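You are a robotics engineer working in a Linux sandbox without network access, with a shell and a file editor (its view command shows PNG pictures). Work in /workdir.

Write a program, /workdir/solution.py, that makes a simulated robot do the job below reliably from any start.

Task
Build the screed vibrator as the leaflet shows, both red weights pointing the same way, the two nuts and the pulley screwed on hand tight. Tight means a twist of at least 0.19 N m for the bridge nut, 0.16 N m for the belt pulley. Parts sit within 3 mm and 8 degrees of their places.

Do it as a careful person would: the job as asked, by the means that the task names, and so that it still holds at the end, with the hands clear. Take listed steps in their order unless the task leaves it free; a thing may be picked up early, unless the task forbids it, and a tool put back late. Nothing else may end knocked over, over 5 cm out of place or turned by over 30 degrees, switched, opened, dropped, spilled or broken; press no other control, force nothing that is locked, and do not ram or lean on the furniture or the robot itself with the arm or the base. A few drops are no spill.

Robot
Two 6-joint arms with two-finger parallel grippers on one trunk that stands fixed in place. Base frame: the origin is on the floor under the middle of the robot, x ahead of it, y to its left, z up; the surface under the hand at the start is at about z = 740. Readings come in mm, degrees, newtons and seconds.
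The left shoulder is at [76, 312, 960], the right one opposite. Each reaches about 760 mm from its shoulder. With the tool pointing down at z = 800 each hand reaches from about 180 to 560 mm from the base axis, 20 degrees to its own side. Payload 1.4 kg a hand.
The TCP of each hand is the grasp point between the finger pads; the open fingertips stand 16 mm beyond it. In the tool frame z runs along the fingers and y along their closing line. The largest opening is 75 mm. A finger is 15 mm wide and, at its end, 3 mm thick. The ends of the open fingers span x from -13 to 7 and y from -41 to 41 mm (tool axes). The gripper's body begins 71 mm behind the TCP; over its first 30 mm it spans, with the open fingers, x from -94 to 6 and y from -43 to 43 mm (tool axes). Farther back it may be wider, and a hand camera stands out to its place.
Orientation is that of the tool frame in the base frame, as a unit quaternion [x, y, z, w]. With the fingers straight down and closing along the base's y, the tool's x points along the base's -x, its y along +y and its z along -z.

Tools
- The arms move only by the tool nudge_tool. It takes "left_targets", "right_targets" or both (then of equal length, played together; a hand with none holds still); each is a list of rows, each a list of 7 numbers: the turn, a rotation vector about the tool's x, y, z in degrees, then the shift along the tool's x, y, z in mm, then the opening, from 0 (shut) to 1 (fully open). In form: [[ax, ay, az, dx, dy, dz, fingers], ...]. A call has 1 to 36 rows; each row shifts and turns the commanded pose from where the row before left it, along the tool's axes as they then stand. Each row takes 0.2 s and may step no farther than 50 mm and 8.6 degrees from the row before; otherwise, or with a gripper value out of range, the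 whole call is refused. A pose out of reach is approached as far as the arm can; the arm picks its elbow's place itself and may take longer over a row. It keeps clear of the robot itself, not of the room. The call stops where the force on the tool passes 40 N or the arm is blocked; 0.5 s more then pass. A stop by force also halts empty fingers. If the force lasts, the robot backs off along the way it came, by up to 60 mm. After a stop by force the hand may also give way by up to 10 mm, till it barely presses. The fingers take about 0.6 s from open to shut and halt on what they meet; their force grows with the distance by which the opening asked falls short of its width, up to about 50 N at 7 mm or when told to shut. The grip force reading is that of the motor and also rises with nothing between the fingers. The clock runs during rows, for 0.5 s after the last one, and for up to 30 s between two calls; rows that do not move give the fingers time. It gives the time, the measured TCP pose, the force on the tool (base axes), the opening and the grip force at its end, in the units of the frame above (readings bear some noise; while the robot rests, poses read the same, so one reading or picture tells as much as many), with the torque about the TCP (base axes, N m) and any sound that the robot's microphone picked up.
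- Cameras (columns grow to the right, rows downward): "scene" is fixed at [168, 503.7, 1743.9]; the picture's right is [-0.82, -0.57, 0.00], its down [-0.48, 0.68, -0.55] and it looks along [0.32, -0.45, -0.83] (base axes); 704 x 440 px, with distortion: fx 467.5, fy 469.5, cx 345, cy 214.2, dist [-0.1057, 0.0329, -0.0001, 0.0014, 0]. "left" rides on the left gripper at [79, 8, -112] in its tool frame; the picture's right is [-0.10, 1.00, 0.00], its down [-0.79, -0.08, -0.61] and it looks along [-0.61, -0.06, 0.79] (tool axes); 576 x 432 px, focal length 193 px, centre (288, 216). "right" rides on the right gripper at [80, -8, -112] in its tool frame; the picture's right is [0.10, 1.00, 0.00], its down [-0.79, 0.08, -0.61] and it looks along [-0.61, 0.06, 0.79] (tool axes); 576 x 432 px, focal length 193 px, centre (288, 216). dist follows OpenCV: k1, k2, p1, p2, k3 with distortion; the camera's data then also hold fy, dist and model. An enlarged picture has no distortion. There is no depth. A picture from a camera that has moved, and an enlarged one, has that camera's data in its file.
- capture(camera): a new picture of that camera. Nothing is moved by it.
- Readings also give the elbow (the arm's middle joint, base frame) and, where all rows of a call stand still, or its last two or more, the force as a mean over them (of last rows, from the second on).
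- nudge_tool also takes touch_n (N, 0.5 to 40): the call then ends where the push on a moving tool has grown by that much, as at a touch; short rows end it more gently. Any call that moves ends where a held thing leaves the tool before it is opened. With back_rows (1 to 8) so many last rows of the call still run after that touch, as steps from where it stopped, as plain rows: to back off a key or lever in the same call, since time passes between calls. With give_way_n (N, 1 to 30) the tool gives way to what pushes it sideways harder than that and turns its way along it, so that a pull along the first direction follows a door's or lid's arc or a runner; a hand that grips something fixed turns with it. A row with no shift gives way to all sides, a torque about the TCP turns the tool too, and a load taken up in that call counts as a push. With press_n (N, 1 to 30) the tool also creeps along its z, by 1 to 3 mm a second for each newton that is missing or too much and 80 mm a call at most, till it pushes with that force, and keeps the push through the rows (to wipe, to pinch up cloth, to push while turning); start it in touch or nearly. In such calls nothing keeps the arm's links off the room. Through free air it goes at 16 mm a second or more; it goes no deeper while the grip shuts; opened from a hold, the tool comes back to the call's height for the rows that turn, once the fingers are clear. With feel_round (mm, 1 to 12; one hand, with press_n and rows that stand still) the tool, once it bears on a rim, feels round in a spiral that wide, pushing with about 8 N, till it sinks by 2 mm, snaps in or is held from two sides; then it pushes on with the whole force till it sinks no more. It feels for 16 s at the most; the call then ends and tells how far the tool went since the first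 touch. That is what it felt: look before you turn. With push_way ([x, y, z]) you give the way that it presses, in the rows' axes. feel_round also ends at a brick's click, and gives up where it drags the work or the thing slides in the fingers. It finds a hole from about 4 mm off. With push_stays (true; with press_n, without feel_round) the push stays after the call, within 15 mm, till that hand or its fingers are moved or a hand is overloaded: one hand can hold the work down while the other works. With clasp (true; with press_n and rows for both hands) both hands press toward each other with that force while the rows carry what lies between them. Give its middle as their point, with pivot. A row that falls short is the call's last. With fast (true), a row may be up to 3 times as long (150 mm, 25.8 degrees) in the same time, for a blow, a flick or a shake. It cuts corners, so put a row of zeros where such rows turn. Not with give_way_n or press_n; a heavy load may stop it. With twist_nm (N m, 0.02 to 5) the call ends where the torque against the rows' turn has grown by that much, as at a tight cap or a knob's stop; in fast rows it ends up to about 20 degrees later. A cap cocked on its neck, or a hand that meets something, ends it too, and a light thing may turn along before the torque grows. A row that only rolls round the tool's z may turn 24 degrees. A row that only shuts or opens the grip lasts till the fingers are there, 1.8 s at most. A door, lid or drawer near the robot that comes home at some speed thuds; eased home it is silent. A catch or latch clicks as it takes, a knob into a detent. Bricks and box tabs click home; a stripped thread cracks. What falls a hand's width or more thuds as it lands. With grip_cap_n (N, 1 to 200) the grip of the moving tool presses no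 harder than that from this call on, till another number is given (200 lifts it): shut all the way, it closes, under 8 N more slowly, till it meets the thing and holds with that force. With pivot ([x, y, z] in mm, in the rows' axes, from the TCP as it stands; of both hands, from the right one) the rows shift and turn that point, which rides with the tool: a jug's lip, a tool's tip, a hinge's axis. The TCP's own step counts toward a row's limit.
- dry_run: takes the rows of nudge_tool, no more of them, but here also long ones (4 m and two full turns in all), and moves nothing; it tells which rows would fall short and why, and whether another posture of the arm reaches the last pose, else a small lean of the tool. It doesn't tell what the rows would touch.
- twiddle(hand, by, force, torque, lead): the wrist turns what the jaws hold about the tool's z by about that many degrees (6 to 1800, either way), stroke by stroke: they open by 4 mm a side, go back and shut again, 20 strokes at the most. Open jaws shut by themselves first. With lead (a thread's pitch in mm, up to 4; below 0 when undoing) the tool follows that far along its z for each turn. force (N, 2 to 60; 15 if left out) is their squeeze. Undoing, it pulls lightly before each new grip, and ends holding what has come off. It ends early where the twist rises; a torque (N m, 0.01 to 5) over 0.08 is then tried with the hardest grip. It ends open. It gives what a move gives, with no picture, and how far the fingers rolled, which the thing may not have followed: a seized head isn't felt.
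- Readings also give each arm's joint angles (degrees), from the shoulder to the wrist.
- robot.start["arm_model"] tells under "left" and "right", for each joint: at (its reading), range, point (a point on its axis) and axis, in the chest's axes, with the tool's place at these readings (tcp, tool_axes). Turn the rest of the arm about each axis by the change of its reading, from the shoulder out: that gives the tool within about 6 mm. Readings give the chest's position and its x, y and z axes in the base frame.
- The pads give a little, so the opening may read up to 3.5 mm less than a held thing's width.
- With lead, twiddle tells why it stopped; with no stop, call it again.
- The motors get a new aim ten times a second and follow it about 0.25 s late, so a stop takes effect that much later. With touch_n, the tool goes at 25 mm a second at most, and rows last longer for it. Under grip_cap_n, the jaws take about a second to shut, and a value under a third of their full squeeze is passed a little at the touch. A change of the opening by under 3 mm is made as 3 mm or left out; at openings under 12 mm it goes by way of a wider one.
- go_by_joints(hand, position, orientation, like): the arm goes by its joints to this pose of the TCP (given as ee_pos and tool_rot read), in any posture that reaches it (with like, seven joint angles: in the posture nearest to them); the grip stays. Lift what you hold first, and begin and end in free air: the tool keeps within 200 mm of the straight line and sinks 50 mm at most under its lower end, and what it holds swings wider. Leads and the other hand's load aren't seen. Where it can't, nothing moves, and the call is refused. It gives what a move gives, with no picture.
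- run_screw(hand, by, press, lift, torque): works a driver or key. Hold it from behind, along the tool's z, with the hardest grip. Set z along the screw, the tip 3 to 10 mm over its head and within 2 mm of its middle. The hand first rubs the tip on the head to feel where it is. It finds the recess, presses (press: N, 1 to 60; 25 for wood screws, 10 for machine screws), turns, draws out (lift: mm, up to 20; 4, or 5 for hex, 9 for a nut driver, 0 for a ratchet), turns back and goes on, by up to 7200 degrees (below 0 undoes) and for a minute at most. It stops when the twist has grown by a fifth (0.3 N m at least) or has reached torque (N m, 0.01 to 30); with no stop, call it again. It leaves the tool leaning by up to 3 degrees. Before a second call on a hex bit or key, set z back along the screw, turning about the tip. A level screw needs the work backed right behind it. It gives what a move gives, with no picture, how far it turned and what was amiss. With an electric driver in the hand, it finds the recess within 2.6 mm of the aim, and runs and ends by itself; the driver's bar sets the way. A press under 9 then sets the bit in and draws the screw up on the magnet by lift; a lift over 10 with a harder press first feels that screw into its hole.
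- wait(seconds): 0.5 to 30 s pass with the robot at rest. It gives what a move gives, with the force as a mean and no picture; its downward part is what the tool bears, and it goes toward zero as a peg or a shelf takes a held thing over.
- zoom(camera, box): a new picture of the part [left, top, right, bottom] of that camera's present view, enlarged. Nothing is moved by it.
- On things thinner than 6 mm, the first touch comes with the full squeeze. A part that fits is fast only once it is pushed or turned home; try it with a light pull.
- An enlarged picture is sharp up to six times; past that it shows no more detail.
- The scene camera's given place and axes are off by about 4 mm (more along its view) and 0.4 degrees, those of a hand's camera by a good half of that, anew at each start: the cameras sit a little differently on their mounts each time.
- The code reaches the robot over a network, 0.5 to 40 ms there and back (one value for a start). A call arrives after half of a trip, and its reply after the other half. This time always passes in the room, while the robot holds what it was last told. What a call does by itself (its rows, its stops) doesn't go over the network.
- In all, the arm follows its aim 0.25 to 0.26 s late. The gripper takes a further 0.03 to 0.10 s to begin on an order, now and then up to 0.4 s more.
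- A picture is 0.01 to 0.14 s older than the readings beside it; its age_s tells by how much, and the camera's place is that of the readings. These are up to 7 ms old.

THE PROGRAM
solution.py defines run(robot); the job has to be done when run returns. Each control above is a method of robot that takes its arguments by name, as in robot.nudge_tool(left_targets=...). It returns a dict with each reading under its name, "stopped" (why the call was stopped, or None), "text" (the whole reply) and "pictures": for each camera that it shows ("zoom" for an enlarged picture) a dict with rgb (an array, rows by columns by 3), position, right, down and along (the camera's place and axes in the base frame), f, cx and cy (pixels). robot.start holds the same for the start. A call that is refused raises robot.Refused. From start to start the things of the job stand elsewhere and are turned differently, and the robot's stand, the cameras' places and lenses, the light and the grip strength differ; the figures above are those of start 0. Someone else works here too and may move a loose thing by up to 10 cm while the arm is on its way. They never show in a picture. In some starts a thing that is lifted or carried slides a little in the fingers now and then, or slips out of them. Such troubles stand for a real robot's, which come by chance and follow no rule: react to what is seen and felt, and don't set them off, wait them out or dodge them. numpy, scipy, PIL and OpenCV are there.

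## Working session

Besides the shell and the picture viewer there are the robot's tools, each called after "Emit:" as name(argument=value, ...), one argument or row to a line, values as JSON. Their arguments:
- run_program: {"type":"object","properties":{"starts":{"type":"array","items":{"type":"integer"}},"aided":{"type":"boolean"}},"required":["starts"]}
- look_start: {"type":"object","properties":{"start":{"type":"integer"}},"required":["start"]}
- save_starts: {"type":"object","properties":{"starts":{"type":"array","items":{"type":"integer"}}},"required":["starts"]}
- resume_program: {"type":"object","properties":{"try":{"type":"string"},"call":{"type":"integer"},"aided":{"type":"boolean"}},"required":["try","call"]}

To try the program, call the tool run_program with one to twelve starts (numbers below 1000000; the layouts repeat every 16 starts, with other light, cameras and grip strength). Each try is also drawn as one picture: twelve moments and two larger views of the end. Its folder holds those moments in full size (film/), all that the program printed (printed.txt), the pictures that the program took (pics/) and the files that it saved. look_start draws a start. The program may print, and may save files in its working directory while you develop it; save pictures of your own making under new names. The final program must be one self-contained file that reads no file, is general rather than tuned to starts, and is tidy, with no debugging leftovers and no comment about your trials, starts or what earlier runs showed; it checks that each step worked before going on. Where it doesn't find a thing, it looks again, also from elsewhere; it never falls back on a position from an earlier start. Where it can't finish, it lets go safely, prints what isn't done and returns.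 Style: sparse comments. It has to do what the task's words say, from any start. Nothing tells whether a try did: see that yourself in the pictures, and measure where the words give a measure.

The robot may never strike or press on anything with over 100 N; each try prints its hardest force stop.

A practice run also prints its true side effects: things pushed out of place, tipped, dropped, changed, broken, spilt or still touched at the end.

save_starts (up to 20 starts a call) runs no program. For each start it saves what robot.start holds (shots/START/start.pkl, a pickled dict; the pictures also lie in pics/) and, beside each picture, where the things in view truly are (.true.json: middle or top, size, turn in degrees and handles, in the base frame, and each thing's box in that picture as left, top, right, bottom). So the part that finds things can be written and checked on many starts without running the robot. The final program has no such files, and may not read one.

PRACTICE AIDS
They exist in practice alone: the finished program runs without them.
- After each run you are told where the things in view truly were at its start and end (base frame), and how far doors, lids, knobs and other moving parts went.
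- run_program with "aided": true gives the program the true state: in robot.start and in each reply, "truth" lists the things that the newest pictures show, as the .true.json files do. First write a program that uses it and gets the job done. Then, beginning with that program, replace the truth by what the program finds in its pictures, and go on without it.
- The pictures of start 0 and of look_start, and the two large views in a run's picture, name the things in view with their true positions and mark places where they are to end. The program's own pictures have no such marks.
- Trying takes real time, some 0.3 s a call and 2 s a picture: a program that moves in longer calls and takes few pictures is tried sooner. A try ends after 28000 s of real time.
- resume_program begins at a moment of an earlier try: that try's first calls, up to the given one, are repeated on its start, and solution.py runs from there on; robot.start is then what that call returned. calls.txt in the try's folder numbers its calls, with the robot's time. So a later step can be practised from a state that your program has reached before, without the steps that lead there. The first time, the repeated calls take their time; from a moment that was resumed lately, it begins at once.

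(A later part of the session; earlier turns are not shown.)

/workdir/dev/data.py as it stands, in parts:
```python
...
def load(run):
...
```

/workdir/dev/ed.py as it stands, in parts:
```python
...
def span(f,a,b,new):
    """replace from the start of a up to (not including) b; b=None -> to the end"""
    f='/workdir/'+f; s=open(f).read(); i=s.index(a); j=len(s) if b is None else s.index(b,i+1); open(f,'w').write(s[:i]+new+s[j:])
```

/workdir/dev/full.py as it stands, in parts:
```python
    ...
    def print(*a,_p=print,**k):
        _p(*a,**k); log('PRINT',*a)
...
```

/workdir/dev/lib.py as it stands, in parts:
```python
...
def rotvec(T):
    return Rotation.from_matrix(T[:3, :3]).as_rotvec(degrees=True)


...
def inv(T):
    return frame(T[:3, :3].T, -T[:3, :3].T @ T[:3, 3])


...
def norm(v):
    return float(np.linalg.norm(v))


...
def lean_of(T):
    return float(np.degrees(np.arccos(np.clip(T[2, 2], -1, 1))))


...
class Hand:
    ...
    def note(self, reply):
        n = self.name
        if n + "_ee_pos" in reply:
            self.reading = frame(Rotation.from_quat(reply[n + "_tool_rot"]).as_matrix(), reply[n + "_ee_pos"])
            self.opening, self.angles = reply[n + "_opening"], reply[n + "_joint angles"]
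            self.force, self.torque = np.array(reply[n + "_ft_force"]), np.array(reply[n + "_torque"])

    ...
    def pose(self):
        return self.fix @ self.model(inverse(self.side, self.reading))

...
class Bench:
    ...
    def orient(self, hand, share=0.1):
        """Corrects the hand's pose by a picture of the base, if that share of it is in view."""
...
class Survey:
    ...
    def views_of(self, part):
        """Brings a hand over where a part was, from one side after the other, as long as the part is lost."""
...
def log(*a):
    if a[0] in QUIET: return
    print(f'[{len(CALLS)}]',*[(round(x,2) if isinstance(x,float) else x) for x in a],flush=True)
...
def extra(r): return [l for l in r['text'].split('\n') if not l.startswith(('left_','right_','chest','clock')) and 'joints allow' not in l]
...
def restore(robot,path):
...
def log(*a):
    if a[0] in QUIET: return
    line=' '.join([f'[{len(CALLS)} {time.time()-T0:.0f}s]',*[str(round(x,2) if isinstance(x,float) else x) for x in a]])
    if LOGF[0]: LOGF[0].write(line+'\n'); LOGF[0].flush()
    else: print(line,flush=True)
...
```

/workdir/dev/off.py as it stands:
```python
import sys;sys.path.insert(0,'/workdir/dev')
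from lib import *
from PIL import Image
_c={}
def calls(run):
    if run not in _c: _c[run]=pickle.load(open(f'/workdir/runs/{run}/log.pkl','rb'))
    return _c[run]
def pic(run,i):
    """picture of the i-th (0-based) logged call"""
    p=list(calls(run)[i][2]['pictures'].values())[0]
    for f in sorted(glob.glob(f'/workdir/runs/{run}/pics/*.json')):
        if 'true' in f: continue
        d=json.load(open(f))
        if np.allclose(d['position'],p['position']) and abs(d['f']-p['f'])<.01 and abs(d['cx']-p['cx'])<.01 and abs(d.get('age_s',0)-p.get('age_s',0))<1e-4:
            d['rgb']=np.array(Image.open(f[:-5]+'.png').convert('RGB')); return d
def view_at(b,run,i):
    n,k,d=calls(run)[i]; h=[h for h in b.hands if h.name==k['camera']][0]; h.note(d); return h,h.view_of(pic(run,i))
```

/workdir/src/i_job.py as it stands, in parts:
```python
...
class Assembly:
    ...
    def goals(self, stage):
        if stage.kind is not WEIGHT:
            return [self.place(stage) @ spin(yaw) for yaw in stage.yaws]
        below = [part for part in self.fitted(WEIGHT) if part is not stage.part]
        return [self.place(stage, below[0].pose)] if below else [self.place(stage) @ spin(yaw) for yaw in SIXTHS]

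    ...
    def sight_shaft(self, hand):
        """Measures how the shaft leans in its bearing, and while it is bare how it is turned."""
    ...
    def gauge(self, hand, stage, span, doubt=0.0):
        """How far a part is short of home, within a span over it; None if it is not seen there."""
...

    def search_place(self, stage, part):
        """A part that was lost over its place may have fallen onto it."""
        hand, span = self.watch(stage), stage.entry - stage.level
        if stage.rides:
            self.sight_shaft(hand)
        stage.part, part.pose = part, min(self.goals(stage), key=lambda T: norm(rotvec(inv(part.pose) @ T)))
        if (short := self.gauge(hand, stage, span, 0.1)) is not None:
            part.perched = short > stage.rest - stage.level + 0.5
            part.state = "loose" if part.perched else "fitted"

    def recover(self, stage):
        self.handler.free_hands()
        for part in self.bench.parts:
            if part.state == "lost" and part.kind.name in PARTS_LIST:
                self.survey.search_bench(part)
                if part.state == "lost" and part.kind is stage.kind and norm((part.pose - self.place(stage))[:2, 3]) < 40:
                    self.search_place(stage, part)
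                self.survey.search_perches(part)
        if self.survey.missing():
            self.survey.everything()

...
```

```bash
cd /workdir; cat > /tmp/e3.py <<'EOF'
import sys; sys.path.insert(0,'/workdir/dev')
from ed import *
J='src/i_job.py'
span(J,"    def search_place(self","    def recover(self",'''    def search_place(self, stage, part):
        """A part that was lost over its place may have fallen onto it."""
        stage.part, part.pose = part, min(self.goals(stage), key=lambda T: norm(rotvec(inv(part.pose) @ T)))
        for hand in self.survey.views_of(part):
            self.bench.orient(hand)
            if stage.rides:
                self.sight_shaft(hand)
            if (short := self.gauge(hand, stage, stage.entry - stage.level, 0.08)) is not None:
                part.perched = short > stage.rest - stage.level + 0.5
                part.state = "loose" if part.perched else "fitted"

''')
EOF
python3 /tmp/e3.py && python3 build.py full && cd dev && time python3 t11.py | cut -c1-220
```

```text
 0  | lf21 p13 | lf30  | lf29  | lf21  | rm58 lf30  | lm54 lf31 p7 | rf19  | rf19/120  | lf21/120  | rm54 lf24/120  3s
 1  | rf21 p12 | lm61 rf31  | rf27  | rd15 rm41 rf20  | rm56 rf28  | rf29 p6 | rf23  | lm50 rf20/120  | lm39 rf9/60  | rf23/120  4s
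 2  | lf21 p14 | lf29  | rm57 lf29  | lf21  | rm50 lf30  | lf31 p8 | lm45 lf24  | lf20/120  | lf17/120  | lf25/120  4s
 3  | rf18 p14 | rf30  | rf22  | rf21  | rm56 rf28  | rf26 p8 | rf24  | lm52 rf21/120  | lm37 rf19/120  | rf25/120  4s
 4  | lf21 p13 | lm55 lf31  | rm57 lf29  | lf20  | rm47 rf26  | lf25 p7 | rf19  | rf16/120  | lf21/120  | lf16/120  3s
 5  | lf21 p14 | lf31  | lf26  | lf20  | lm54 lf28  | lf29 p8 | ld22 lf20  | lf20/120  | lf9/120  | lm43 lf26/120  4s
 6  | rf20 p14 | ldweight24 lm14 rf30  | rf28  | rf21  | rf28  | lm62 rf31 p8 | rm49 rf23  | rf18/120  | lm31 rf17/120  | rf25/120  5s
 7  | lf21 p13 | lf31  | rm56 rf28  | lf13  | rm45 lf30  | lf31 p7 | rf21  | lm49 rf19/120  | lf20/120  | rm54 lf24/120  4s
 8  | lf21 p12 | lf30  | lf27  | lf15  | rm58 lf28  | lf27 p6 | rf18  | rf19/120  | lf19/120  | rf21/120  2s
 9  | rf17 p14 | rf30  | rf27  | lm52 rf21  | rf28  | lm61 rf31 p8 | rd21 rm41 rf25  | rf21/120  | rf17/120  | rf25/120  4s
10  | rf19 p13 | rf31  | rf26  | rf21  | rd12 rf26  | lm51 rf31 p8 | rf23  | rf21/120  | rf18/120  | rf25/120  3s
11  | lf21 p14 | lf30  | lf20  | lf21  | rm58 lf30  | lf30 p8 | rm54 lf23  | lf20/120  | ld18 lf20/120  | lf21/120  4s
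12  | rf21 p13 | lf30  | rf27  | lf18  | lm40 rf29  | lf30 p7 | rf23  | lm51 rf20/120  | lf18/120  | rf22/120  3s
13  | rf21 p12 | lf27  | lf28  | lf16  | rm55 rf30  | rf30 p6 | rf23  | lm50 rf20/120  | ld18 lf18/120  | rf23/120  3s
14  | lf21 p13 | lf31  | rf28  | lf12  | rf26  | lf29 p7 | rf18  | lm48 rf17/120  | lf20/120  | rm55 lf24/120  3s
15  | lf21 p14 | lf31  | lf29  | lf20  | lm55 lf28  | ld12 lf30 p8 | lf24  | lf19/120  | lf7/120  | lm50 lf26/120  4s
real	0m31.541s
user	0m58.548s
sys	0m0.157s
```

Emit:
run_program(
  starts=[42,43,44,45,46,47,48,49,52,53,54,57],
)

```text
start 42: the program ran to its end; ended at 2022 s after 1478 calls; force stops 0; side effects: none; picture: runs/051_start42/film.png
truly, at the start (base frame, mm): sealed bearing middle [240.0, -420.0, 746.0], turned 51.0 degrees; vibrator shaft middle [406.0, -220.0, 791.0], turned -44.0 degrees; eccentric weight middle [266.0, -646.0, 749.0], turned 24.0 degrees; brass spacer middle [489.0, -184.0, 746.0], turned -83.0 degrees; eccentric weight middle [153.0, -470.0, 749.0], turned 41.0 degrees; sealed bearing middle [694.0, 41.0, 746.0], turned -62.0 degrees; bearing bridge middle [468.0, -473.0, 747.0], turned -140.0 degrees; bridge nut middle [518.0, -30.0, 746.0], turned -50.0 degrees; bridge nut middle [526.0, 42.0, 746.0], turned -93.0 degrees; belt pulley middle [106.0, -575.0, 750.0], turned -142.0 degrees
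truly, at the end (base frame, mm): sealed bearing middle [403.0, -333.0, 765.0], turned 27.0 degrees; vibrator shaft middle [403.0, -333.0, 810.0], turned 104.0 degrees; eccentric weight middle [392.0, -320.0, 786.0], turned -136.0 degrees; brass spacer middle [403.0, -333.0, 802.0], turned 64.0 degrees; eccentric weight middle [392.0, -320.0, 817.0], turned -136.0 degrees; bearing bridge middle [404.0, -333.0, 838.0], turned -135.0 degrees; bridge nut middle [352.0, -383.0, 851.0], turned -16.0 degrees; bridge nut middle [454.0, -281.0, 851.0], turned -87.0 degrees; belt pulley middle [403.0, -333.0, 860.0], turned 172.0 degrees
c0 130; lower bearing: the bearing is not where it was
c1 217; c2 274; c3 347; c4 411; c5 481; c6 607; c7 783; c8 1026; c9 1256; c10 1477; time 2071

start 43: the program ran to its end; ended at 2198 s after 1588 calls; force stops 0; side effects: none; picture: runs/051_start43/film.png
truly, at the start (base frame, mm): sealed bearing middle [304.0, 154.0, 746.0], turned 48.0 degrees; vibrator shaft middle [410.0, 239.0, 791.0], turned -103.0 degrees; eccentric weight middle [405.0, 113.0, 749.0], turned -15.0 degrees; brass spacer middle [484.0, 532.0, 746.0], turned -33.0 degrees; eccentric weight middle [539.0, -109.0, 749.0], turned 53.0 degrees; sealed bearing middle [481.0, 403.0, 746.0], turned -146.0 degrees; bearing bridge middle [583.0, -354.0, 747.0], turned 150.0 degrees; bridge nut middle [563.0, 492.0, 746.0], turned 125.0 degrees; bridge nut middle [749.0, 374.0, 746.0], turned -22.0 degrees; belt pulley middle [372.0, -232.0, 750.0], turned -130.0 degrees
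truly, at the end (base frame, mm): sealed bearing middle [521.0, 150.0, 834.0], turned 81.0 degrees; vibrator shaft middle [520.0, 150.0, 810.0], turned -149.0 degrees; eccentric weight middle [503.0, 149.0, 786.0], turned -89.0 degrees; brass spacer middle [521.0, 149.0, 802.0], turned -84.0 degrees; eccentric weight middle [503.0, 149.0, 817.0], turned -89.0 degrees; sealed bearing middle [520.0, 150.0, 765.0], turned -177.0 degrees; bearing bridge middle [520.0, 150.0, 838.0], turned -91.0 degrees; bridge nut middle [520.0, 78.0, 851.0], turned 94.0 degrees; bridge nut middle [520.0, 222.0, 851.0], turned -25.0 degrees; belt pulley middle [520.0, 150.0, 860.0], turned -46.0 degrees
c0 104; c1 175; c2 241; c3 303; spacer: the spacer is not where it was
c4 380; c5 469; c6 580; c7 849; c8 1101; c9 1357; c10 1587; time 2221

start 44: the program ran to its end; ended at 2228 s after 1568 calls; force stops 0; side effects: none; picture: runs/051_start44/film.png
truly, at the start (base frame, mm): sealed bearing middle [506.0, 362.0, 746.0], turned -54.0 degrees; vibrator shaft middle [614.0, 397.0, 791.0], turned -159.0 degrees; eccentric weight middle [301.0, -119.0, 749.0], turned 25.0 degrees; brass spacer middle [582.0, 258.0, 746.0], turned -95.0 degrees; eccentric weight middle [500.0, 88.0, 749.0], turned 53.0 degrees; sealed bearing middle [379.0, 55.0, 746.0], turned 88.0 degrees; bearing bridge middle [509.0, -227.0, 747.0], turned -4.0 degrees; bridge nut middle [372.0, 261.0, 746.0], turned 102.0 degrees; bridge nut middle [481.0, 262.0, 746.0], turned -149.0 degrees; belt pulley middle [549.0, -325.0, 750.0], turned -119.0 degrees
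truly, at the end (base frame, mm): sealed bearing middle [520.0, -50.0, 834.0], turned -100.0 degrees; vibrator shaft middle [520.0, -50.0, 810.0], turned 142.0 degrees; eccentric weight middle [503.0, -48.0, 786.0], turned -98.0 degrees; eccentric weight middle [503.0, -48.0, 817.0], turned -98.0 degrees; sealed bearing middle [520.0, -50.0, 765.0], turned 68.0 degrees; bearing bridge middle [521.0, -50.0, 838.0], turned 90.0 degrees; bridge nut middle [520.0, 22.0, 851.0], turned 96.0 degrees; bridge nut middle [520.0, -122.0, 851.0], turned 169.0 degrees; belt pulley middle [520.0, -50.0, 860.0], turned -21.0 degrees
c0 105; c1 182; shaft: the fingers did not get around the shaft
shaft: the fingers did not get around the shaft
shaft: the shaft sits askew in the fingers
c2 380; c3 448; c4 522; c5 632; c6 726; c7 778; c8 1066; c9 1331; c10 1567; time 2136

start 45: the program ran to its end; ended at 2778 s after 1965 calls; force stops 1, the hardest at 40 N; side effects: none; picture: runs/051_start45/film.png
truly, at the start (base frame, mm): sealed bearing middle [383.0, 136.0, 746.0], turned 75.0 degrees; vibrator shaft middle [672.0, 280.0, 791.0], turned 6.0 degrees; eccentric weight middle [393.0, -275.0, 749.0], turned 27.0 degrees; brass spacer middle [597.0, 64.0, 746.0], turned 162.0 degrees; eccentric weight middle [378.0, -127.0, 749.0], turned -145.0 degrees; sealed bearing middle [437.0, 60.0, 746.0], turned 177.0 degrees; bearing bridge middle [539.0, -236.0, 747.0], turned -9.0 degrees; bridge nut middle [763.0, 328.0, 746.0], turned -158.0 degrees; bridge nut middle [587.0, 244.0, 746.0], turned -126.0 degrees; belt pulley middle [603.0, -395.0, 750.0], turned -92.0 degrees
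truly, at the end (base frame, mm): sealed bearing middle [520.0, -50.0, 765.0], turned 45.0 degrees; vibrator shaft middle [520.0, -51.0, 810.0], turned -28.0 degrees; eccentric weight middle [503.0, -51.0, 817.0], turned -88.0 degrees; brass spacer middle [520.0, -51.0, 802.0], turned 145.0 degrees; eccentric weight middle [503.0, -51.0, 786.0], turned -88.0 degrees; sealed bearing middle [520.0, -51.0, 834.0], turned -171.0 degrees; bearing bridge middle [520.0, -51.0, 838.0], turned 90.0 degrees; bridge nut middle [520.0, 22.0, 851.0], turned -142.0 degrees; bridge nut middle [520.0, -122.0, 851.0], turned -125.0 degrees; belt pulley middle [520.0, -51.0, 860.0], turned 13.0 degrees
c0 108; c1 182; c2 232; c3 291; c4 349; c5 469; c6 548; c7 787; c8 1067; c9 1332; pulley: the pulley does not come tight
c10 1964; time 3144

start 46: the program ran to its end; ended at 2157 s after 1555 calls; force stops 0; side effects: none; picture: runs/051_start46/film.png
truly, at the start (base frame, mm): sealed bearing middle [421.0, 21.0, 746.0], turned 144.0 degrees; vibrator shaft middle [456.0, 237.0, 791.0], turned -6.0 degrees; eccentric weight middle [389.0, -260.0, 749.0], turned -90.0 degrees; brass spacer middle [449.0, 82.0, 746.0], turned 83.0 degrees; eccentric weight middle [269.0, -48.0, 749.0], turned 50.0 degrees; sealed bearing middle [482.0, 367.0, 746.0], turned 10.0 degrees; bearing bridge middle [641.0, -91.0, 747.0], turned 77.0 degrees; bridge nut middle [545.0, 452.0, 746.0], turned 161.0 degrees; bridge nut middle [509.0, 259.0, 746.0], turned -17.0 degrees; belt pulley middle [522.0, -249.0, 750.0], turned 141.0 degrees
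truly, at the end (base frame, mm): sealed bearing middle [520.0, 50.0, 834.0], turned 166.0 degrees; vibrator shaft middle [520.0, 50.0, 810.0], turned -27.0 degrees; eccentric weight middle [503.0, 49.0, 786.0], turned -87.0 degrees; brass spacer middle [520.0, 50.0, 802.0], turned 115.0 degrees; eccentric weight middle [503.0, 49.0, 817.0], turned -87.0 degrees; sealed bearing middle [520.0, 50.0, 765.0], turned -19.0 degrees; bearing bridge middle [520.0, 50.0, 838.0], turned 90.0 degrees; bridge nut middle [520.0, -22.0, 851.0], turned 108.0 degrees; bridge nut middle [520.0, 122.0, 851.0], turned -26.0 degrees; belt pulley middle [520.0, 50.0, 860.0], turned -113.0 degrees
c0 106; c1 169; c2 238; c3 300; c4 363; c5 431; c6 522; c7 762; c8 1025; c9 1264; c10 1554; time 2196

start 47: the program ran to its end; ended at 1978 s after 1435 calls; force stops 0; side effects: none; picture: runs/051_start47/film.png
truly, at the start (base frame, mm): sealed bearing middle [372.0, 308.0, 746.0], turned 124.0 degrees; vibrator shaft middle [486.0, 400.0, 791.0], turned -115.0 degrees; eccentric weight middle [421.0, 133.0, 749.0], turned -112.0 degrees; brass spacer middle [39.0, 542.0, 746.0], turned 30.0 degrees; eccentric weight middle [613.0, 162.0, 749.0], turned 103.0 degrees; sealed bearing middle [159.0, 460.0, 746.0], turned 136.0 degrees; bearing bridge middle [575.0, 422.0, 747.0], turned 142.0 degrees; bridge nut middle [389.0, 528.0, 746.0], turned 71.0 degrees; bridge nut middle [471.0, 535.0, 746.0], turned -152.0 degrees; belt pulley middle [687.0, 102.0, 750.0], turned 19.0 degrees; shaft block middle [283.0, 636.0, 755.0], turned -45.0 degrees
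truly, at the end (base frame, mm): sealed bearing middle [367.0, 438.0, 765.0], turned 149.0 degrees; vibrator shaft middle [368.0, 438.0, 810.0], turned -103.0 degrees; eccentric weight middle [356.0, 426.0, 786.0], turned -43.0 degrees; brass spacer middle [367.0, 438.0, 802.0], turned -64.0 degrees; eccentric weight middle [356.0, 426.0, 817.0], turned -43.0 degrees; sealed bearing middle [368.0, 439.0, 834.0], turned 28.0 degrees; bearing bridge middle [367.0, 438.0, 838.0], turned 135.0 degrees; bridge nut middle [317.0, 489.0, 851.0], turned 132.0 degrees; bridge nut middle [419.0, 387.0, 851.0], turned -106.0 degrees; belt pulley middle [368.0, 438.0, 860.0], turned 76.0 degrees; shaft block middle [283.0, 636.0, 755.0], turned -45.0 degrees
c0 84; c1 155; c2 215; c3 271; c4 322; c5 429; upper bearing: the bearing is not where it was
c6 536; c7 727; c8 940; c9 1161; c10 1434; time 2047

start 48: the program ran to its end; ended at 2590 s after 1893 calls; force stops 0; side effects: none; picture: runs/051_start48/film.png
truly, at the start (base frame, mm): sealed bearing middle [526.0, 433.0, 746.0], turned -153.0 degrees; vibrator shaft middle [502.0, 280.0, 791.0], turned -90.0 degrees; eccentric weight middle [395.0, 4.0, 749.0], turned -145.0 degrees; brass spacer middle [337.0, 166.0, 746.0], turned -17.0 degrees; eccentric weight middle [433.0, -167.0, 749.0], turned 69.0 degrees; sealed bearing middle [711.0, 381.0, 746.0], turned 69.0 degrees; bearing bridge middle [572.0, -320.0, 747.0], turned 118.0 degrees; bridge nut middle [421.0, 115.0, 746.0], turned 77.0 degrees; bridge nut middle [514.0, 329.0, 746.0], turned 152.0 degrees; belt pulley middle [401.0, -423.0, 750.0], turned -50.0 degrees
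truly, at the end (base frame, mm): sealed bearing middle [520.0, 50.0, 765.0], turned 176.0 degrees; eccentric weight middle [503.0, 50.0, 786.0], turned -88.0 degrees; brass spacer middle [520.0, 50.0, 802.0], turned 6.0 degrees; eccentric weight middle [503.0, 50.0, 817.0], turned -88.0 degrees; sealed bearing middle [520.0, 50.0, 834.0], turned 50.0 degrees; bearing bridge middle [520.0, 50.0, 838.0], turned -90.0 degrees; bridge nut middle [520.0, -22.0, 851.0], turned 114.0 degrees; bridge nut middle [520.0, 122.0, 851.0], turned 154.0 degrees; belt pulley middle [520.0, 50.0, 860.0], turned 93.0 degrees
c0 106; c1 193; c2 258; c3 324; c4 387; upper weight: the weight slipped out
c5 494; c6 646; bridge: the bridge cannot be fitted as it sits in the fingers
bridge: the bridge slipped out
c7 1163; c8 1404; c9 1641; c10 1892; time 2576

start 49: the program ran to its end; ended at 2727 s after 2031 calls; force stops 0; side effects: none; picture: runs/051_start49/film.png
truly, at the start (base frame, mm): sealed bearing middle [368.0, -189.0, 746.0], turned -147.0 degrees; vibrator shaft middle [500.0, 295.0, 791.0], turned -40.0 degrees; eccentric weight middle [468.0, -70.0, 749.0], turned -127.0 degrees; brass spacer middle [692.0, -26.0, 746.0], turned 28.0 degrees; eccentric weight middle [542.0, -315.0, 749.0], turned 58.0 degrees; sealed bearing middle [544.0, 69.0, 746.0], turned -29.0 degrees; bearing bridge middle [580.0, -544.0, 747.0], turned -155.0 degrees; bridge nut middle [559.0, 395.0, 746.0], turned 64.0 degrees; bridge nut middle [502.0, 338.0, 746.0], turned 79.0 degrees; belt pulley middle [421.0, -316.0, 750.0], turned -79.0 degrees
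truly, at the end (base frame, mm): sealed bearing middle [570.0, -100.0, 765.0], turned -143.0 degrees; vibrator shaft middle [569.0, -100.0, 810.0], turned -148.0 degrees; eccentric weight middle [552.0, -101.0, 786.0], turned -88.0 degrees; brass spacer middle [569.0, -100.0, 802.0], turned -7.0 degrees; eccentric weight middle [552.0, -100.0, 817.0], turned -88.0 degrees; sealed bearing middle [570.0, -100.0, 834.0], turned -45.0 degrees; bearing bridge middle [569.0, -100.0, 838.0], turned -90.0 degrees; bridge nut middle [570.0, -28.0, 851.0], turned -25.0 degrees; bridge nut middle [570.0, -172.0, 851.0], turned 42.0 degrees; belt pulley middle [430.0, -382.0, 750.0], turned -46.0 degrees
c0 105; c1 193; c2 322; c3 392; c4 540; c5 649; c6 725; c7 782; c8 1068; second nut: the fingers did not get around the nut
c9 1578; pulley: the pulley cannot be fitted as it sits in the fingers
pulley: the pulley cannot be fitted as it sits in the fingers
pulley: the pulley cannot be fitted as it sits in the fingers
pulley: the pulley cannot be fitted as it sits in the fingers
pulley: the pulley cannot be fitted as it sits in the fingers
pulley: the pulley cannot be fitted as it sits in the fingers
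pulley: the pulley cannot be fitted as it sits in the fingers
pulley: the pulley cannot be fitted as it sits in the fingers
pulley: the pulley cannot be fitted as it sits in the fingers
pulley: the pulley cannot be fitted as it sits in the fingers
GAVE UP the pulley could not be fitted
time 2281

start 52: the program ran to its end; ended at 2366 s after 1674 calls; force stops 0; side effects: wj shaft block was pushed out of place; picture: runs/051_start52/film.png
truly, at the start (base frame, mm): sealed bearing middle [497.0, 176.0, 746.0], turned -120.0 degrees; vibrator shaft middle [681.0, 179.0, 791.0], turned 63.0 degrees; eccentric weight middle [394.0, 1.0, 749.0], turned 71.0 degrees; brass spacer middle [462.0, 392.0, 746.0], turned 53.0 degrees; eccentric weight middle [657.0, -5.0, 749.0], turned -47.0 degrees; sealed bearing middle [598.0, 382.0, 746.0], turned -3.0 degrees; bearing bridge middle [560.0, -299.0, 747.0], turned 142.0 degrees; bridge nut middle [420.0, 145.0, 746.0], turned -128.0 degrees; bridge nut middle [367.0, 271.0, 746.0], turned 77.0 degrees; belt pulley middle [475.0, -94.0, 750.0], turned 122.0 degrees; shaft block middle [600.0, 250.0, 755.0], turned -90.0 degrees
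truly, at the end (base frame, mm): sealed bearing middle [520.0, 50.0, 834.0], turned -76.0 degrees; vibrator shaft middle [520.0, 50.0, 810.0], turned 33.0 degrees; eccentric weight middle [503.0, 49.0, 786.0], turned -87.0 degrees; brass spacer middle [520.0, 50.0, 802.0], turned 52.0 degrees; eccentric weight middle [503.0, 49.0, 817.0], turned -87.0 degrees; bearing bridge middle [520.0, 50.0, 838.0], turned -90.0 degrees; bridge nut middle [520.0, -22.0, 851.0], turned -130.0 degrees; bridge nut middle [520.0, 122.0, 851.0], turned 89.0 degrees; belt pulley middle [520.0, 50.0, 860.0], turned 177.0 degrees
c0 103; lower bearing: the bearing is not where it was
c1 205; c2 324; c3 424; c4 497; c5 621; c6 735; c7 901; c8 1160; c9 1414; c10 1673; time 2295

start 53: the program ran to its end; ended at 2069 s after 1539 calls; force stops 0; side effects: none; picture: runs/051_start53/film.png
truly, at the start (base frame, mm): sealed bearing middle [326.0, 330.0, 746.0], turned -138.0 degrees; vibrator shaft middle [141.0, 747.0, 791.0], turned -59.0 degrees; eccentric weight middle [293.0, 258.0, 749.0], turned 128.0 degrees; brass spacer middle [267.0, 662.0, 746.0], turned 33.0 degrees; eccentric weight middle [503.0, 183.0, 749.0], turned 156.0 degrees; sealed bearing middle [283.0, 842.0, 746.0], turned 149.0 degrees; bearing bridge middle [527.0, 394.0, 747.0], turned 129.0 degrees; bridge nut middle [71.0, 790.0, 746.0], turned 21.0 degrees; bridge nut middle [279.0, 423.0, 746.0], turned 69.0 degrees; belt pulley middle [707.0, 101.0, 750.0], turned 147.0 degrees; shaft block middle [318.0, 601.0, 755.0], turned -45.0 degrees
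truly, at the end (base frame, mm): vibrator shaft middle [403.0, 403.0, 810.0], turned -102.0 degrees; eccentric weight middle [392.0, 390.0, 817.0], turned -42.0 degrees; brass spacer middle [403.0, 402.0, 802.0], turned 43.0 degrees; eccentric weight middle [392.0, 390.0, 786.0], turned -42.0 degrees; sealed bearing middle [403.0, 403.0, 834.0], turned 126.0 degrees; bearing bridge middle [403.0, 403.0, 838.0], turned 135.0 degrees; bridge nut middle [454.0, 352.0, 851.0], turned -48.0 degrees; bridge nut middle [352.0, 454.0, 851.0], turned 6.0 degrees; belt pulley middle [403.0, 403.0, 860.0], turned -150.0 degrees; shaft block middle [318.0, 601.0, 755.0], turned -45.0 degrees
c0 92; lower bearing: the bearing is not where it was
c1 179; c2 243; c3 311; c4 367; c5 474; c6 581; c7 797; c8 1054; c9 1270; c10 1538; time 2097

start 54: the program ran to its end; ended at 2567 s after 1879 calls; force stops 0; side effects: none; picture: runs/051_start54/film.png
truly, at the start (base frame, mm): sealed bearing middle [368.0, 191.0, 746.0], turned 134.0 degrees; vibrator shaft middle [420.0, -145.0, 752.0], turned 179.0 degrees; eccentric weight middle [382.0, -125.0, 749.0], turned -11.0 degrees; brass spacer middle [368.0, -1.0, 746.0], turned 115.0 degrees; eccentric weight middle [472.0, -258.0, 749.0], turned -173.0 degrees; sealed bearing middle [450.0, 312.0, 746.0], turned 25.0 degrees; bearing bridge middle [671.0, -362.0, 747.0], turned 124.0 degrees; bridge nut middle [528.0, 19.0, 746.0], turned 22.0 degrees; bridge nut middle [458.0, 151.0, 746.0], turned -154.0 degrees; belt pulley middle [418.0, -514.0, 750.0], turned 7.0 degrees; shaft block middle [600.0, 100.0, 755.0], turned -90.0 degrees
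truly, at the end (base frame, mm): sealed bearing middle [520.0, -100.0, 765.0], turned 93.0 degrees; vibrator shaft middle [520.0, -101.0, 810.0], turned -93.0 degrees; eccentric weight middle [503.0, -100.0, 786.0], turned -93.0 degrees; brass spacer middle [520.0, -101.0, 802.0], turned 74.0 degrees; eccentric weight middle [503.0, -100.0, 817.0], turned -93.0 degrees; sealed bearing middle [520.0, -101.0, 834.0], turned -10.0 degrees; bearing bridge middle [520.0, -100.0, 838.0], turned -90.0 degrees; bridge nut middle [520.0, -28.0, 851.0], turned 49.0 degrees; bridge nut middle [520.0, -172.0, 851.0], turned -120.0 degrees; belt pulley middle [520.0, -101.0, 860.0], turned 141.0 degrees
c0 146; c1 220; shaft: there is no room to take the shaft
c2 345; c3 422; c4 484; c5 561; c6 663; bridge: there is no room to take the bridge
bridge: the bridge slipped out
c7 1142; c8 1395; c9 1658; c10 1878; time 2673

start 57: the program ran to its end; ended at 2241 s after 1629 calls; force stops 0; side effects: none; picture: runs/051_start57/film.png
truly, at the start (base frame, mm): sealed bearing middle [483.0, 30.0, 746.0], turned 27.0 degrees; vibrator shaft middle [600.0, -133.0, 791.0], turned -96.0 degrees; eccentric weight middle [369.0, -232.0, 749.0], turned -180.0 degrees; brass spacer middle [346.0, 289.0, 746.0], turned -15.0 degrees; eccentric weight middle [569.0, -250.0, 749.0], turned -1.0 degrees; sealed bearing middle [624.0, 329.0, 746.0], turned -16.0 degrees; bearing bridge middle [671.0, -350.0, 747.0], turned -95.0 degrees; bridge nut middle [412.0, 98.0, 746.0], turned 22.0 degrees; bridge nut middle [443.0, 176.0, 746.0], turned -142.0 degrees; belt pulley middle [541.0, -519.0, 750.0], turned 124.0 degrees
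truly, at the end (base frame, mm): sealed bearing middle [520.0, -100.0, 765.0], turned -45.0 degrees; vibrator shaft middle [520.0, -101.0, 810.0], turned -94.0 degrees; eccentric weight middle [503.0, -100.0, 817.0], turned -94.0 degrees; brass spacer middle [520.0, -100.0, 802.0], turned -112.0 degrees; eccentric weight middle [503.0, -99.0, 786.0], turned -94.0 degrees; sealed bearing middle [520.0, -100.0, 834.0], turned -41.0 degrees; bearing bridge middle [520.0, -100.0, 838.0], turned -90.0 degrees; bridge nut middle [520.0, -172.0, 851.0], turned -56.0 degrees; bridge nut middle [520.0, -28.0, 851.0], turned -122.0 degrees; belt pulley middle [520.0, -100.0, 860.0], turned -101.0 degrees
c0 102; c1 163; c2 211; c3 307; spacer: the spacer slipped out
c4 426; c5 484; c6 591; c7 880; first nut: the nut slipped out
c8 1140; c9 1392; c10 1628; time 2242
```

```bash
cd /workdir; for d in runs/051_*; do echo == $d; awk '/DONE 6/{f=1} /DONE 7/{f=0} f' $d/log.txt | grep -E "\] (shaft |right shaft|sink bridge|gauge bridge|PRINT|press)" | sed -E 's/\[ +/[/g; s/ +/ /g' | awk '{ if ($3=="shaft") { i=index($0,"top"); printf "S%s ", substr($0,i+4,index($0,"yaw")-i-5) } else if ($3=="right") printf "r"; else if ($3=="sink") printf "k%s ", $12; else if ($3=="gauge") printf "G%s,%s ", $5,$9; else if ($3=="press") printf "p"; else printf "{%s} ", substr($0,index($0,$4),50) } END {print ""}' | cut -c1-620; done
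```

```text
== runs/051_start42
S[5.08 -2.92] S[5.09 -2.93] rrS[4.74 -2.38] S[4.71 -2.35] rrS[5.34 -2.68] S[5.3 -2.69] rrrS[5.04 -2.49] S[5.01 -2.55] rrk9.26] k9. k-0.49 k8.44] k8.6 S[1.07 -0.94] G0.99,-0.09] {c7 783} 
== runs/051_start43
S[-5.44 -2.68] S[-5.23 -2.72] rrrrrrrrS[-5.06 -2.61] S[-4.95 -2.68] rrrS[-5.23 -2.73] S[-5.2 -2.81] rrS[-5.24 -2.78] S[-5.14 -2.79] rrk1.26 k9.64] k9.59] k9.48] k9.42] S[-3.28 -1.61] G0.88,6.73] S[-3.19 -1.74] rrS[-1.38 -0.7 ] G0.92,0.01] {c7 849} 
== runs/051_start44
S[0.3 -0.54] k0.63] S[0.27 -0.59] G0.97,0.53] {c7 778} 
== runs/051_start45
S[-5.13 -4.52] S[-5.13 -4.46] rrS[-5.25 -4.61] S[-5.27 -4.53] rrrrrrrrS[-5.12 -4.48] S[-5.07 -4.43] rrS[-5.19 -4.67] S[-5.21 -4.57] rrk9.82] k9.68] k9.61] k9.86] k9.16] S[-4.97 -3.37] G0.84,8.05] S[-4.48 -3.62] rrS[-0.61 -0.85] G0.99,0.56] {c7 787} 
== runs/051_start46
S[-5.76 2.96] S[-5.7 2.84] rrrrrrrrS[-5.58 2.8 ] S[-5.53 2.74] rrS[-5. 2.7] S[-4.97 2.6 ] rrS[-5.53 2.82] S[-5.49 2.71] rrrk9.18] k9.05] k8.92] k8.31] k8.17] S[-3.27 0.91] G0.74,6.61] S[-3.11 1.17] rrrrrrrrS[-0.99 0.36] G0.98,0.51] {c7 762} 
== runs/051_start47
S[-3.04 2.36] S[-3. 2.12] rrrS[-5.42 3.56] S[-5.39 3.48] rrrS[-5.4 3.65] S[-5.35 3.61] rrrrS[-5.46 3.64] S[-5.41 3.55] rrrk9.66] k9.67] k10.01] k9.65] k9.48] S[-5.06 3.2 ] G0.91,8.51] S[-4.69 3.34] rrS[-1.09 0.83] G0.95,0.64] {c7 727} 
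== runs/051_start48
S[-4.56 4.35] S[-4.47 4.26] rrS[-5.08 4.31] S[-5.04 4.28] rrS[-4.7 4.43] S[-4.68 4.33] rrS[-5.19 4.35] S[-5.2 4.31] rr{bridge: the bridge cannot be fitted as it sits in } S[-5.15 4.4 ] S[-5.16 4.33] rrS[-4.67 4.5 ] S[-4.63 4.48] rrrS[-5.28 4.46] S[-5.22 4.39] rrS[-4.49 4.56] S[-4.43 4.51] rrr{bridge: the bridge slipped out} S[-5.37 4.5 ] S[-5.33 4.41] rrS[-4.42 4.64] S[-4.4 4.57] rrrrrrrrS[-4.07 4.13] S[-4.02 4.13] rrS[-4.47 4.26] S[-4.46 4.21] rrk13. k9.84] k9.46] k9.53] k9.69] S[-3.63 4.97] G0.88,8.13] S[-4.17 4.32] rrS[-1.3 0.98] G0.94,0.87] {c7 1163} 
== runs/051_start49
S[0.41 -1. ] k10.74] k0.35] S[0.63 -0.83] G0.98,0.68] {c7 782} 
== runs/051_start52
S[-4.9 -2.64] S[-4.83 -2.68] rrS[-4.88 -2.68] S[-4.87 -2.67] rrS[-4.93 -2.67] S[-4.9 -2.68] rrS[-5.04 -2.63] S[-5.05 -2.65] rrk11.55] k7.97] k8.13] k8.15] k7.61] S[-0.2 -1.03] G0.88,0.6 {c7 901} 
== runs/051_start53
S[-6.08 -3.4 ] S[-5.97 -3.35] rrrrrS[-5.92 -3.27] S[-5.88 -3.27] rrrrS[-5.82 -3.27] S[-5.71 -3.25] rrS[-6.03 -3.39] S[-6. -3.33] rrrrrrk0.44] S[-0.6 -0.54] G0.98,0.27] {c7 797} 
== runs/051_start54
S[5.32 -1.74] S[5.19 -1.86] rrrrrrrrS[4.15 -3.43] S[4.05 -3.43] rrrS[4.6 -2.6] S[4.55 -2.66] rrrS[4.55 -2.62] S[4.5 -2.68] rr{bridge: there is no room to take the bridge} S[4.16 -2.58] S[4.08 -2.71] rrS[4.05 -2.32] S[4.05 -2.37] rrS[4.87 -2.07] S[4.83 -2.08] rrrS[5.04 -1.92] S[4.98 -1.91] rrr{bridge: the bridge slipped out} S[5.13 -1.75] S[5.01 -1.95] rrrS[5.07 -1.92] S[5.02 -1.94] rrrS[5.02 -1.91] S[4.98 -1.93] rrS[5.04 -1.95] S[4.99 -1.88] rrk9.1 k-0.05 k8.37] k8.49] k8.64] S[1.49 -0.1 ] G0.95,0.87] {c7 1142} 
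== runs/051_start57
S[-5.98 2.15] S[-5.81 2.27] rrS[-5.99 2.24] S[-5.89 2.23] rrrrrrrrS[-5.17 2.77] S[-5.03 2.76] rrrS[-5.47 2.6 ] S[-5.35 2.61] rrk10.01] k9.93] k9.8 k0.62 k9.79] S[-5.32 2.99] G0.92,8.65] S[-5.56 2.35] rrS[-1.35 0.44] G0.97,0.8 {c7 880} 
```

```bash
cd /workdir; awk '/DONE 9/{f=1} f' runs/051_start49/log.txt | grep -v -E "swinging|orient" | sed -E 's/\[ +/[/g; s/ +/ /g' | cut -c1-150 | head -24; echo; grep -E "blob|clutter|plan|put down|PRINT" runs/051_start52/log.txt | sed -E 's/\[ +/[/g; s/ +/ /g' | cut -c1-130 | head -50
```

```text
[1578 1819s] DONE 9 second nut
[1578 1819s] plan pulley [412.75 -332.59] right fit 23.13 gap 7.0 tilt 29.0 to [568.84 -122.28] 120
[1581 1822s] sight pulley 13 0.82 1.0 [-2.27 -2.3 -1.74]
[1593 1828s] sight pulley 6 0.85 1.0 [0.27 1.48 0.06]
[1607 1835s] grip error [-0.53 -0.03 -0.08] [0.3 -0.31 0.26]
[1611 1839s] held pulley 0.87 0.96 [-0.63 -0.08 0.06] [-0.69 0.39 -0. ] 55.1
[1617 1849s] held pulley 0.86 0.96 [0.11 -0.03 0.04] [-0.07 -0.67 0. ] 55.1
[1617 1849s] PRINT pulley: the pulley cannot be fitted as it sits in the fingers
[1622 1859s] held pulley 0.86 0.97 [-0.04 0. 0.03] [0.01 -0.05 0. ] 55.1
[1630 1868s] put down pulley [415.08 -400.41 740.16] -10.03
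[1631 1869s] plan pulley [415.08 -400.41] right fit 22.86 gap 7.0 tilt 29.0 to [568.84 -122.28] 120
[1634 1871s] sight pulley 13 0.8 1.0 [0.52 0.27 -1.51]
[1644 1876s] sight pulley 6 0.81 1.0 [0.1 -0.09 -0.06]
[1655 1882s] grip error [0.53 0.01 0.03] [0.08 -0.1 0.04]
[1660 1887s] held pulley 0.86 0.97 [-0.12 -0.14 0.3 ] [-0.74 0.25 -0. ] 55.5
[1666 1896s] held pulley 0.85 0.97 [0.13 -0.06 0.1 ] [-0.24 -0.74 0. ] 55.5
[1666 1896s] PRINT pulley: the pulley cannot be fitted as it sits in the fingers
[1671 1906s] held pulley 0.86 0.97 [-0. 0.01 0.02] [-0.02 -0.08 -0. ] 55.5
[1681 1917s] put down pulley [414.32 -400.94 740.16] -9.92
[1682 1918s] plan pulley [414.32 -400.94] right fit 22.86 gap 7.0 tilt 29.0 to [568.84 -122.28] 120
[1685 1919s] sight pulley 13 0.8 1.0 [0.44 0.05 -1.79]
[1690 1922s] sight pulley 6 0.82 1.0 [0.1 0.57 0.21]
[1701 1928s] grip error [0.71 0.05 0.62] [-0.05 -0.18 0.13]
[1706 1932s] held pulley 0.85 0.96 [-0.91 0.03 0.23] [-0.63 0.6 0. ] 55.5

[62 69s] blob [603.68 262.31 750.38] 68.73 block 0.77
[63 78s] blob [400.68 6.82 750.38] 45.06 weight 0.98
[64 92s] blob [479.47 -85.34 750.38] 36.4 pulley 0.82
[65 97s] blob [367.19 276.31 750.38] 15.26 nut 1.0
[66 107s] blob [498.33 185.03 750.38] 20.46 bearing 0.92
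[70 128s] blob [662.24 6.91 750.38] 46.64 weight 0.93
[71 139s] blob [425.42 150.7 750.38] 14.23 nut 1.0
[75 152s] blob [460.73 400.89 750.38] 17.96 spacer 0.8
[76 160s] blob [596.8 393.79 750.38] 20.83 bearing 0.86
[77 176s] blob [688.5 191.11 750.38] 23.57 shaft 0.82
[97 208s] blob [556.41 -285.93 750.38] 101.86 bridge 0.99
[103 215s] clutter 24
[103 215s] PRINT c0 103
[103 219s] plan bearing [597.01 392.77] left fit 21.16 gap 7.0 tilt 22.0 to [525.6 57.43] 0.0
[108 225s] PRINT lower bearing: the bearing is not where it was
[115 235s] blob [663.35 399.67 750.38] 23.91 bearing 0.88
[116 242s] blob [732.47 125.4 750.38] 18.46 shaft 0.85
[116 244s] plan bearing [666.52 399.25] left fit 17.82 gap 7.0 tilt 36.0 to [525.6 57.43] 0.0
[205 325s] PRINT c1 205
[205 325s] plan shaft [683.05 190.47] left move 55.18 gap 7.0 tilt 44.0 to [365. 500.] 0.0
[256 368s] put down shaft [373.83 506.46 740.38] 30.07
[257 370s] plan shaft [373.83 506.46] left fit 30.99 gap 7.0 tilt 22.0 to [525.6 57.43] 0.0
[324 434s] PRINT c2 324
[324 435s] plan weight [397.85 5.26] right move 56.99 gap 7.0 tilt 15.0 to [294.4 -16.42] 0.0
[361 470s] put down weight [294.46 -15.57 740.38] -164.87
[362 472s] plan weight [290.02 0.84] left fit 28.89 gap 7.0 tilt 29.0 to [526.05 57.3 ] 0.0
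[424 544s] PRINT c3 424
[424 545s] plan spacer [461.23 400.44] left fit 20.58 gap 7.0 tilt 22.0 to [523.56 57.74] 0.0
[497 630s] PRINT c4 497
[497 630s] plan weight [665.03 2.5 ] right move 47.34 gap 7.0 tilt 48.0 to [323.5 39.72] 0.0
[548 683s] put down weight [328.31 46.94 740.38] -29.74
[549 684s] plan weight [319.88 32.18] right fit 26.3 gap 7.0 tilt 36.0 to [525.04 57.61] 0.0
[621 785s] PRINT c5 621
[621 786s] plan bearing [497.13 182.93] left fit 24.33 gap 7.0 tilt 36.0 to [521.5 57.39] 0.0
[735 923s] PRINT c6 735
[834 1036s] plan bridge [568.74 -295.72] right fit 19.07 gap 7.0 tilt 36.0 to [525.6 57.43] 0.0
[901 1171s] PRINT c7 901
[901 1171s] plan nut [423.16 149.69] right fit 16.09 gap 7.0 tilt 36.0 to [526.77 -14.57] 120
[1160 1509s] PRINT c8 1160
[1160 1509s] plan nut [365.11 275.61] left fit 20.66 gap 7.0 tilt 22.0 to [524.43 129.42] 120
[1414 1854s] PRINT c9 1414
[1414 1854s] plan pulley [479.8 -88.84] left fit 16.62 gap 7.0 tilt 29.0 to [525.6 57.43] 120
[1673 2292s] PRINT c10 1673
[1674 2295s] PRINT time 2295
```

View /workdir/runs/051_start52/film.png

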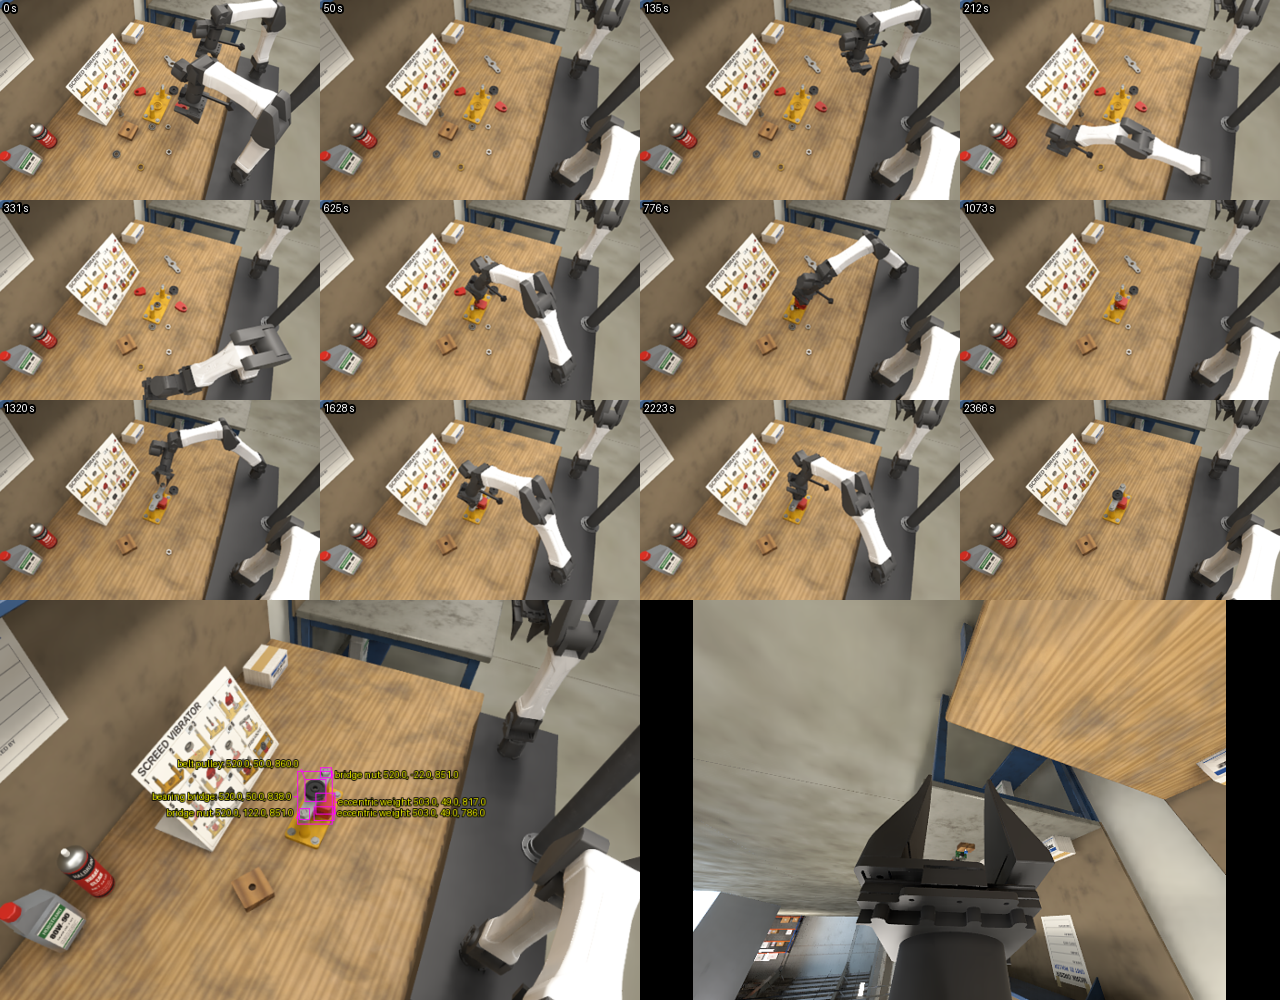

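```bash
cd /workdir; awk '/DONE 1 /{f=1} /put down shaft/{f=0} f' runs/051_start52/log.txt | grep -v swinging | sed -E 's/\[ +/[/g; s/ +/ /g' | cut -c1-150; ls runs/051_start52; sed -n '200,250p' runs/051_start52/calls.txt | cut -c1-110 | grep -v -E "wait|zoom"; cd dev; cat > t26.py <<'EOF'
from off import *
import sys
d=f'../runs/{sys.argv[1]}'; b=restore(None,f'{d}/c{sys.argv[2]}.pkl'); C=pickle.load(open(f'{d}/log.pkl','rb'))
for i in range(int(sys.argv[3]),int(sys.argv[4])):
    n,k,r=C[i]
    if n!='nudge_tool': continue
    h=b.hands[0] if 'left_targets' in k else b.hands[1]; h.note(r); h.fix=np.eye(4)
    print(i+1,h.name[0],len(k[h.name+'_targets']),h.pose()[:3,3],'tilt',round(180-lean_of(h.pose())),h.opening,h.force,extra(r)[1:3])
EOF
python3 t26.py 051_start52 1 203 250 | cut -c1-200
```

```text
[205 325s] DONE 1 lower bearing
[205 325s] plan shaft [683.05 190.47] left move 55.18 gap 7.0 tilt 44.0 to [365. 500.] 0.0
[208 327s] sight shaft 13 0.89 1.0 [2.81 0.71 -0.8 ]
[223 338s] sight shaft 6 0.83 1.0 [-0.09 0.01 0.31]
[237 346s] grip error [0.26 0.39 0.59] [0.4 0.33 0.17]
[241 350s] held shaft 0.8 0.89 [0.15 0.51 0.66] [0.11 0.25 0.14] 18.7
[244 355s] held shaft 0.73 0.88 [0.33 -0.11 0.08] [-0.1 -0.48 0.21] 18.7
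c0.pkl
c0.stages
c1.pkl
c1.stages
c10.pkl
c10.stages
c2.pkl
c2.stages
c3.pkl
c3.stages
c4.pkl
c4.stages
c5.pkl
c5.stages
c6.pkl
c6.stages
c7.pkl
c7.stages
c8.pkl
c8.stages
c9.pkl
c9.stages
calls.txt
film
film.png
k
log.pkl
log.txt
pics
printed.txt
solution.py
200 278.2 s nudge_tool
201 281.7 s nudge_tool
206 286.3 s nudge_tool
209 288.6 s nudge_tool
212 292.0 s nudge_tool
215 295.2 s nudge_tool
217 297.9 s nudge_tool
219 300.1 s nudge_tool
221 302.2 s nudge_tool
224 304.5 s nudge_tool
226 306.7 s nudge_tool
229 309.9 s nudge_tool
231 312.0 s nudge_tool
234 315.8 s nudge_tool
236 317.9 s nudge_tool
238 320.1 s nudge_tool
239 322.0 s nudge_tool
242 327.3 s nudge_tool
245 329.7 s nudge_tool
247 331.8 s nudge_tool
249 334.1 s nudge_tool
206 l 8 [676.93 190.44 879.03] tilt 44 32.8 [ 2.9 -0.5  0.4] []
209 l 3 [676.99 190.15 868.81] tilt 44 32.8 [-5.6  1.5 -0.5] []
212 l 3 [678.66 191.4  868.1 ] tilt 44 32.8 [-15.2   4.4  -2.1] []
215 l 3 [678.07 191.08 869.5 ] tilt 44 32.8 [-2.2  0.2 -1.7] []
217 l 6 [679.86 190.76 837.71] tilt 44 32.8 [-2.8  0.3  0.7] []
219 l 3 [680.04 190.76 833.8 ] tilt 44 32.8 [-0.4  0.7  0.7] []
221 l 3 [678.53 190.33 830.21] tilt 44 32.8 [-2.5  1.   1.2] []
224 l 3 [678.83 190.44 829.31] tilt 44 32.8 [-2.3  0.9 -0.1] []
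226 l 3 [678.18 192.62 829.69] tilt 44 32.8 [-13.7   3.8   0.4] []
229 l 3 [679.34 190.65 833.09] tilt 44 32.8 [-3.5  1.7 -0.2] []
231 l 3 [679.2  191.95 831.69] tilt 44 32.8 [-15.3   4.5  -0.9] []
234 l 6 [678.03 191.34 811.59] tilt 44 32.8 [ 2.4 -0.3  0.8] []
236 l 3 [678.53 190.35 806.11] tilt 44 32.8 [ 0.9 -1.5  0.3] []
238 l 2 [677.96 189.04 806.21] tilt 44 18.7 [ 6.1 -1.9  0.1] []
239 l 7 [666.39 192.63 811.42] tilt 40 18.7 [-1.1 -0.2 -4.3] []
242 l 18 [349.54 490.47 836.18] tilt 41 18.7 [ 2.1  0.8 -2.5] []
245 l 4 [360.01 497.51 828.99] tilt 45 18.7 [ 1.3 -0.1 -0.1] []
247 l 3 [356.94 496.23 823.41] tilt 44 18.7 [-0.6 -1.3 -0.8] []
249 l 3 [357.75 495.85 823.68] tilt 44 18.7 [ 2.7  3.2 -2.8] []
```

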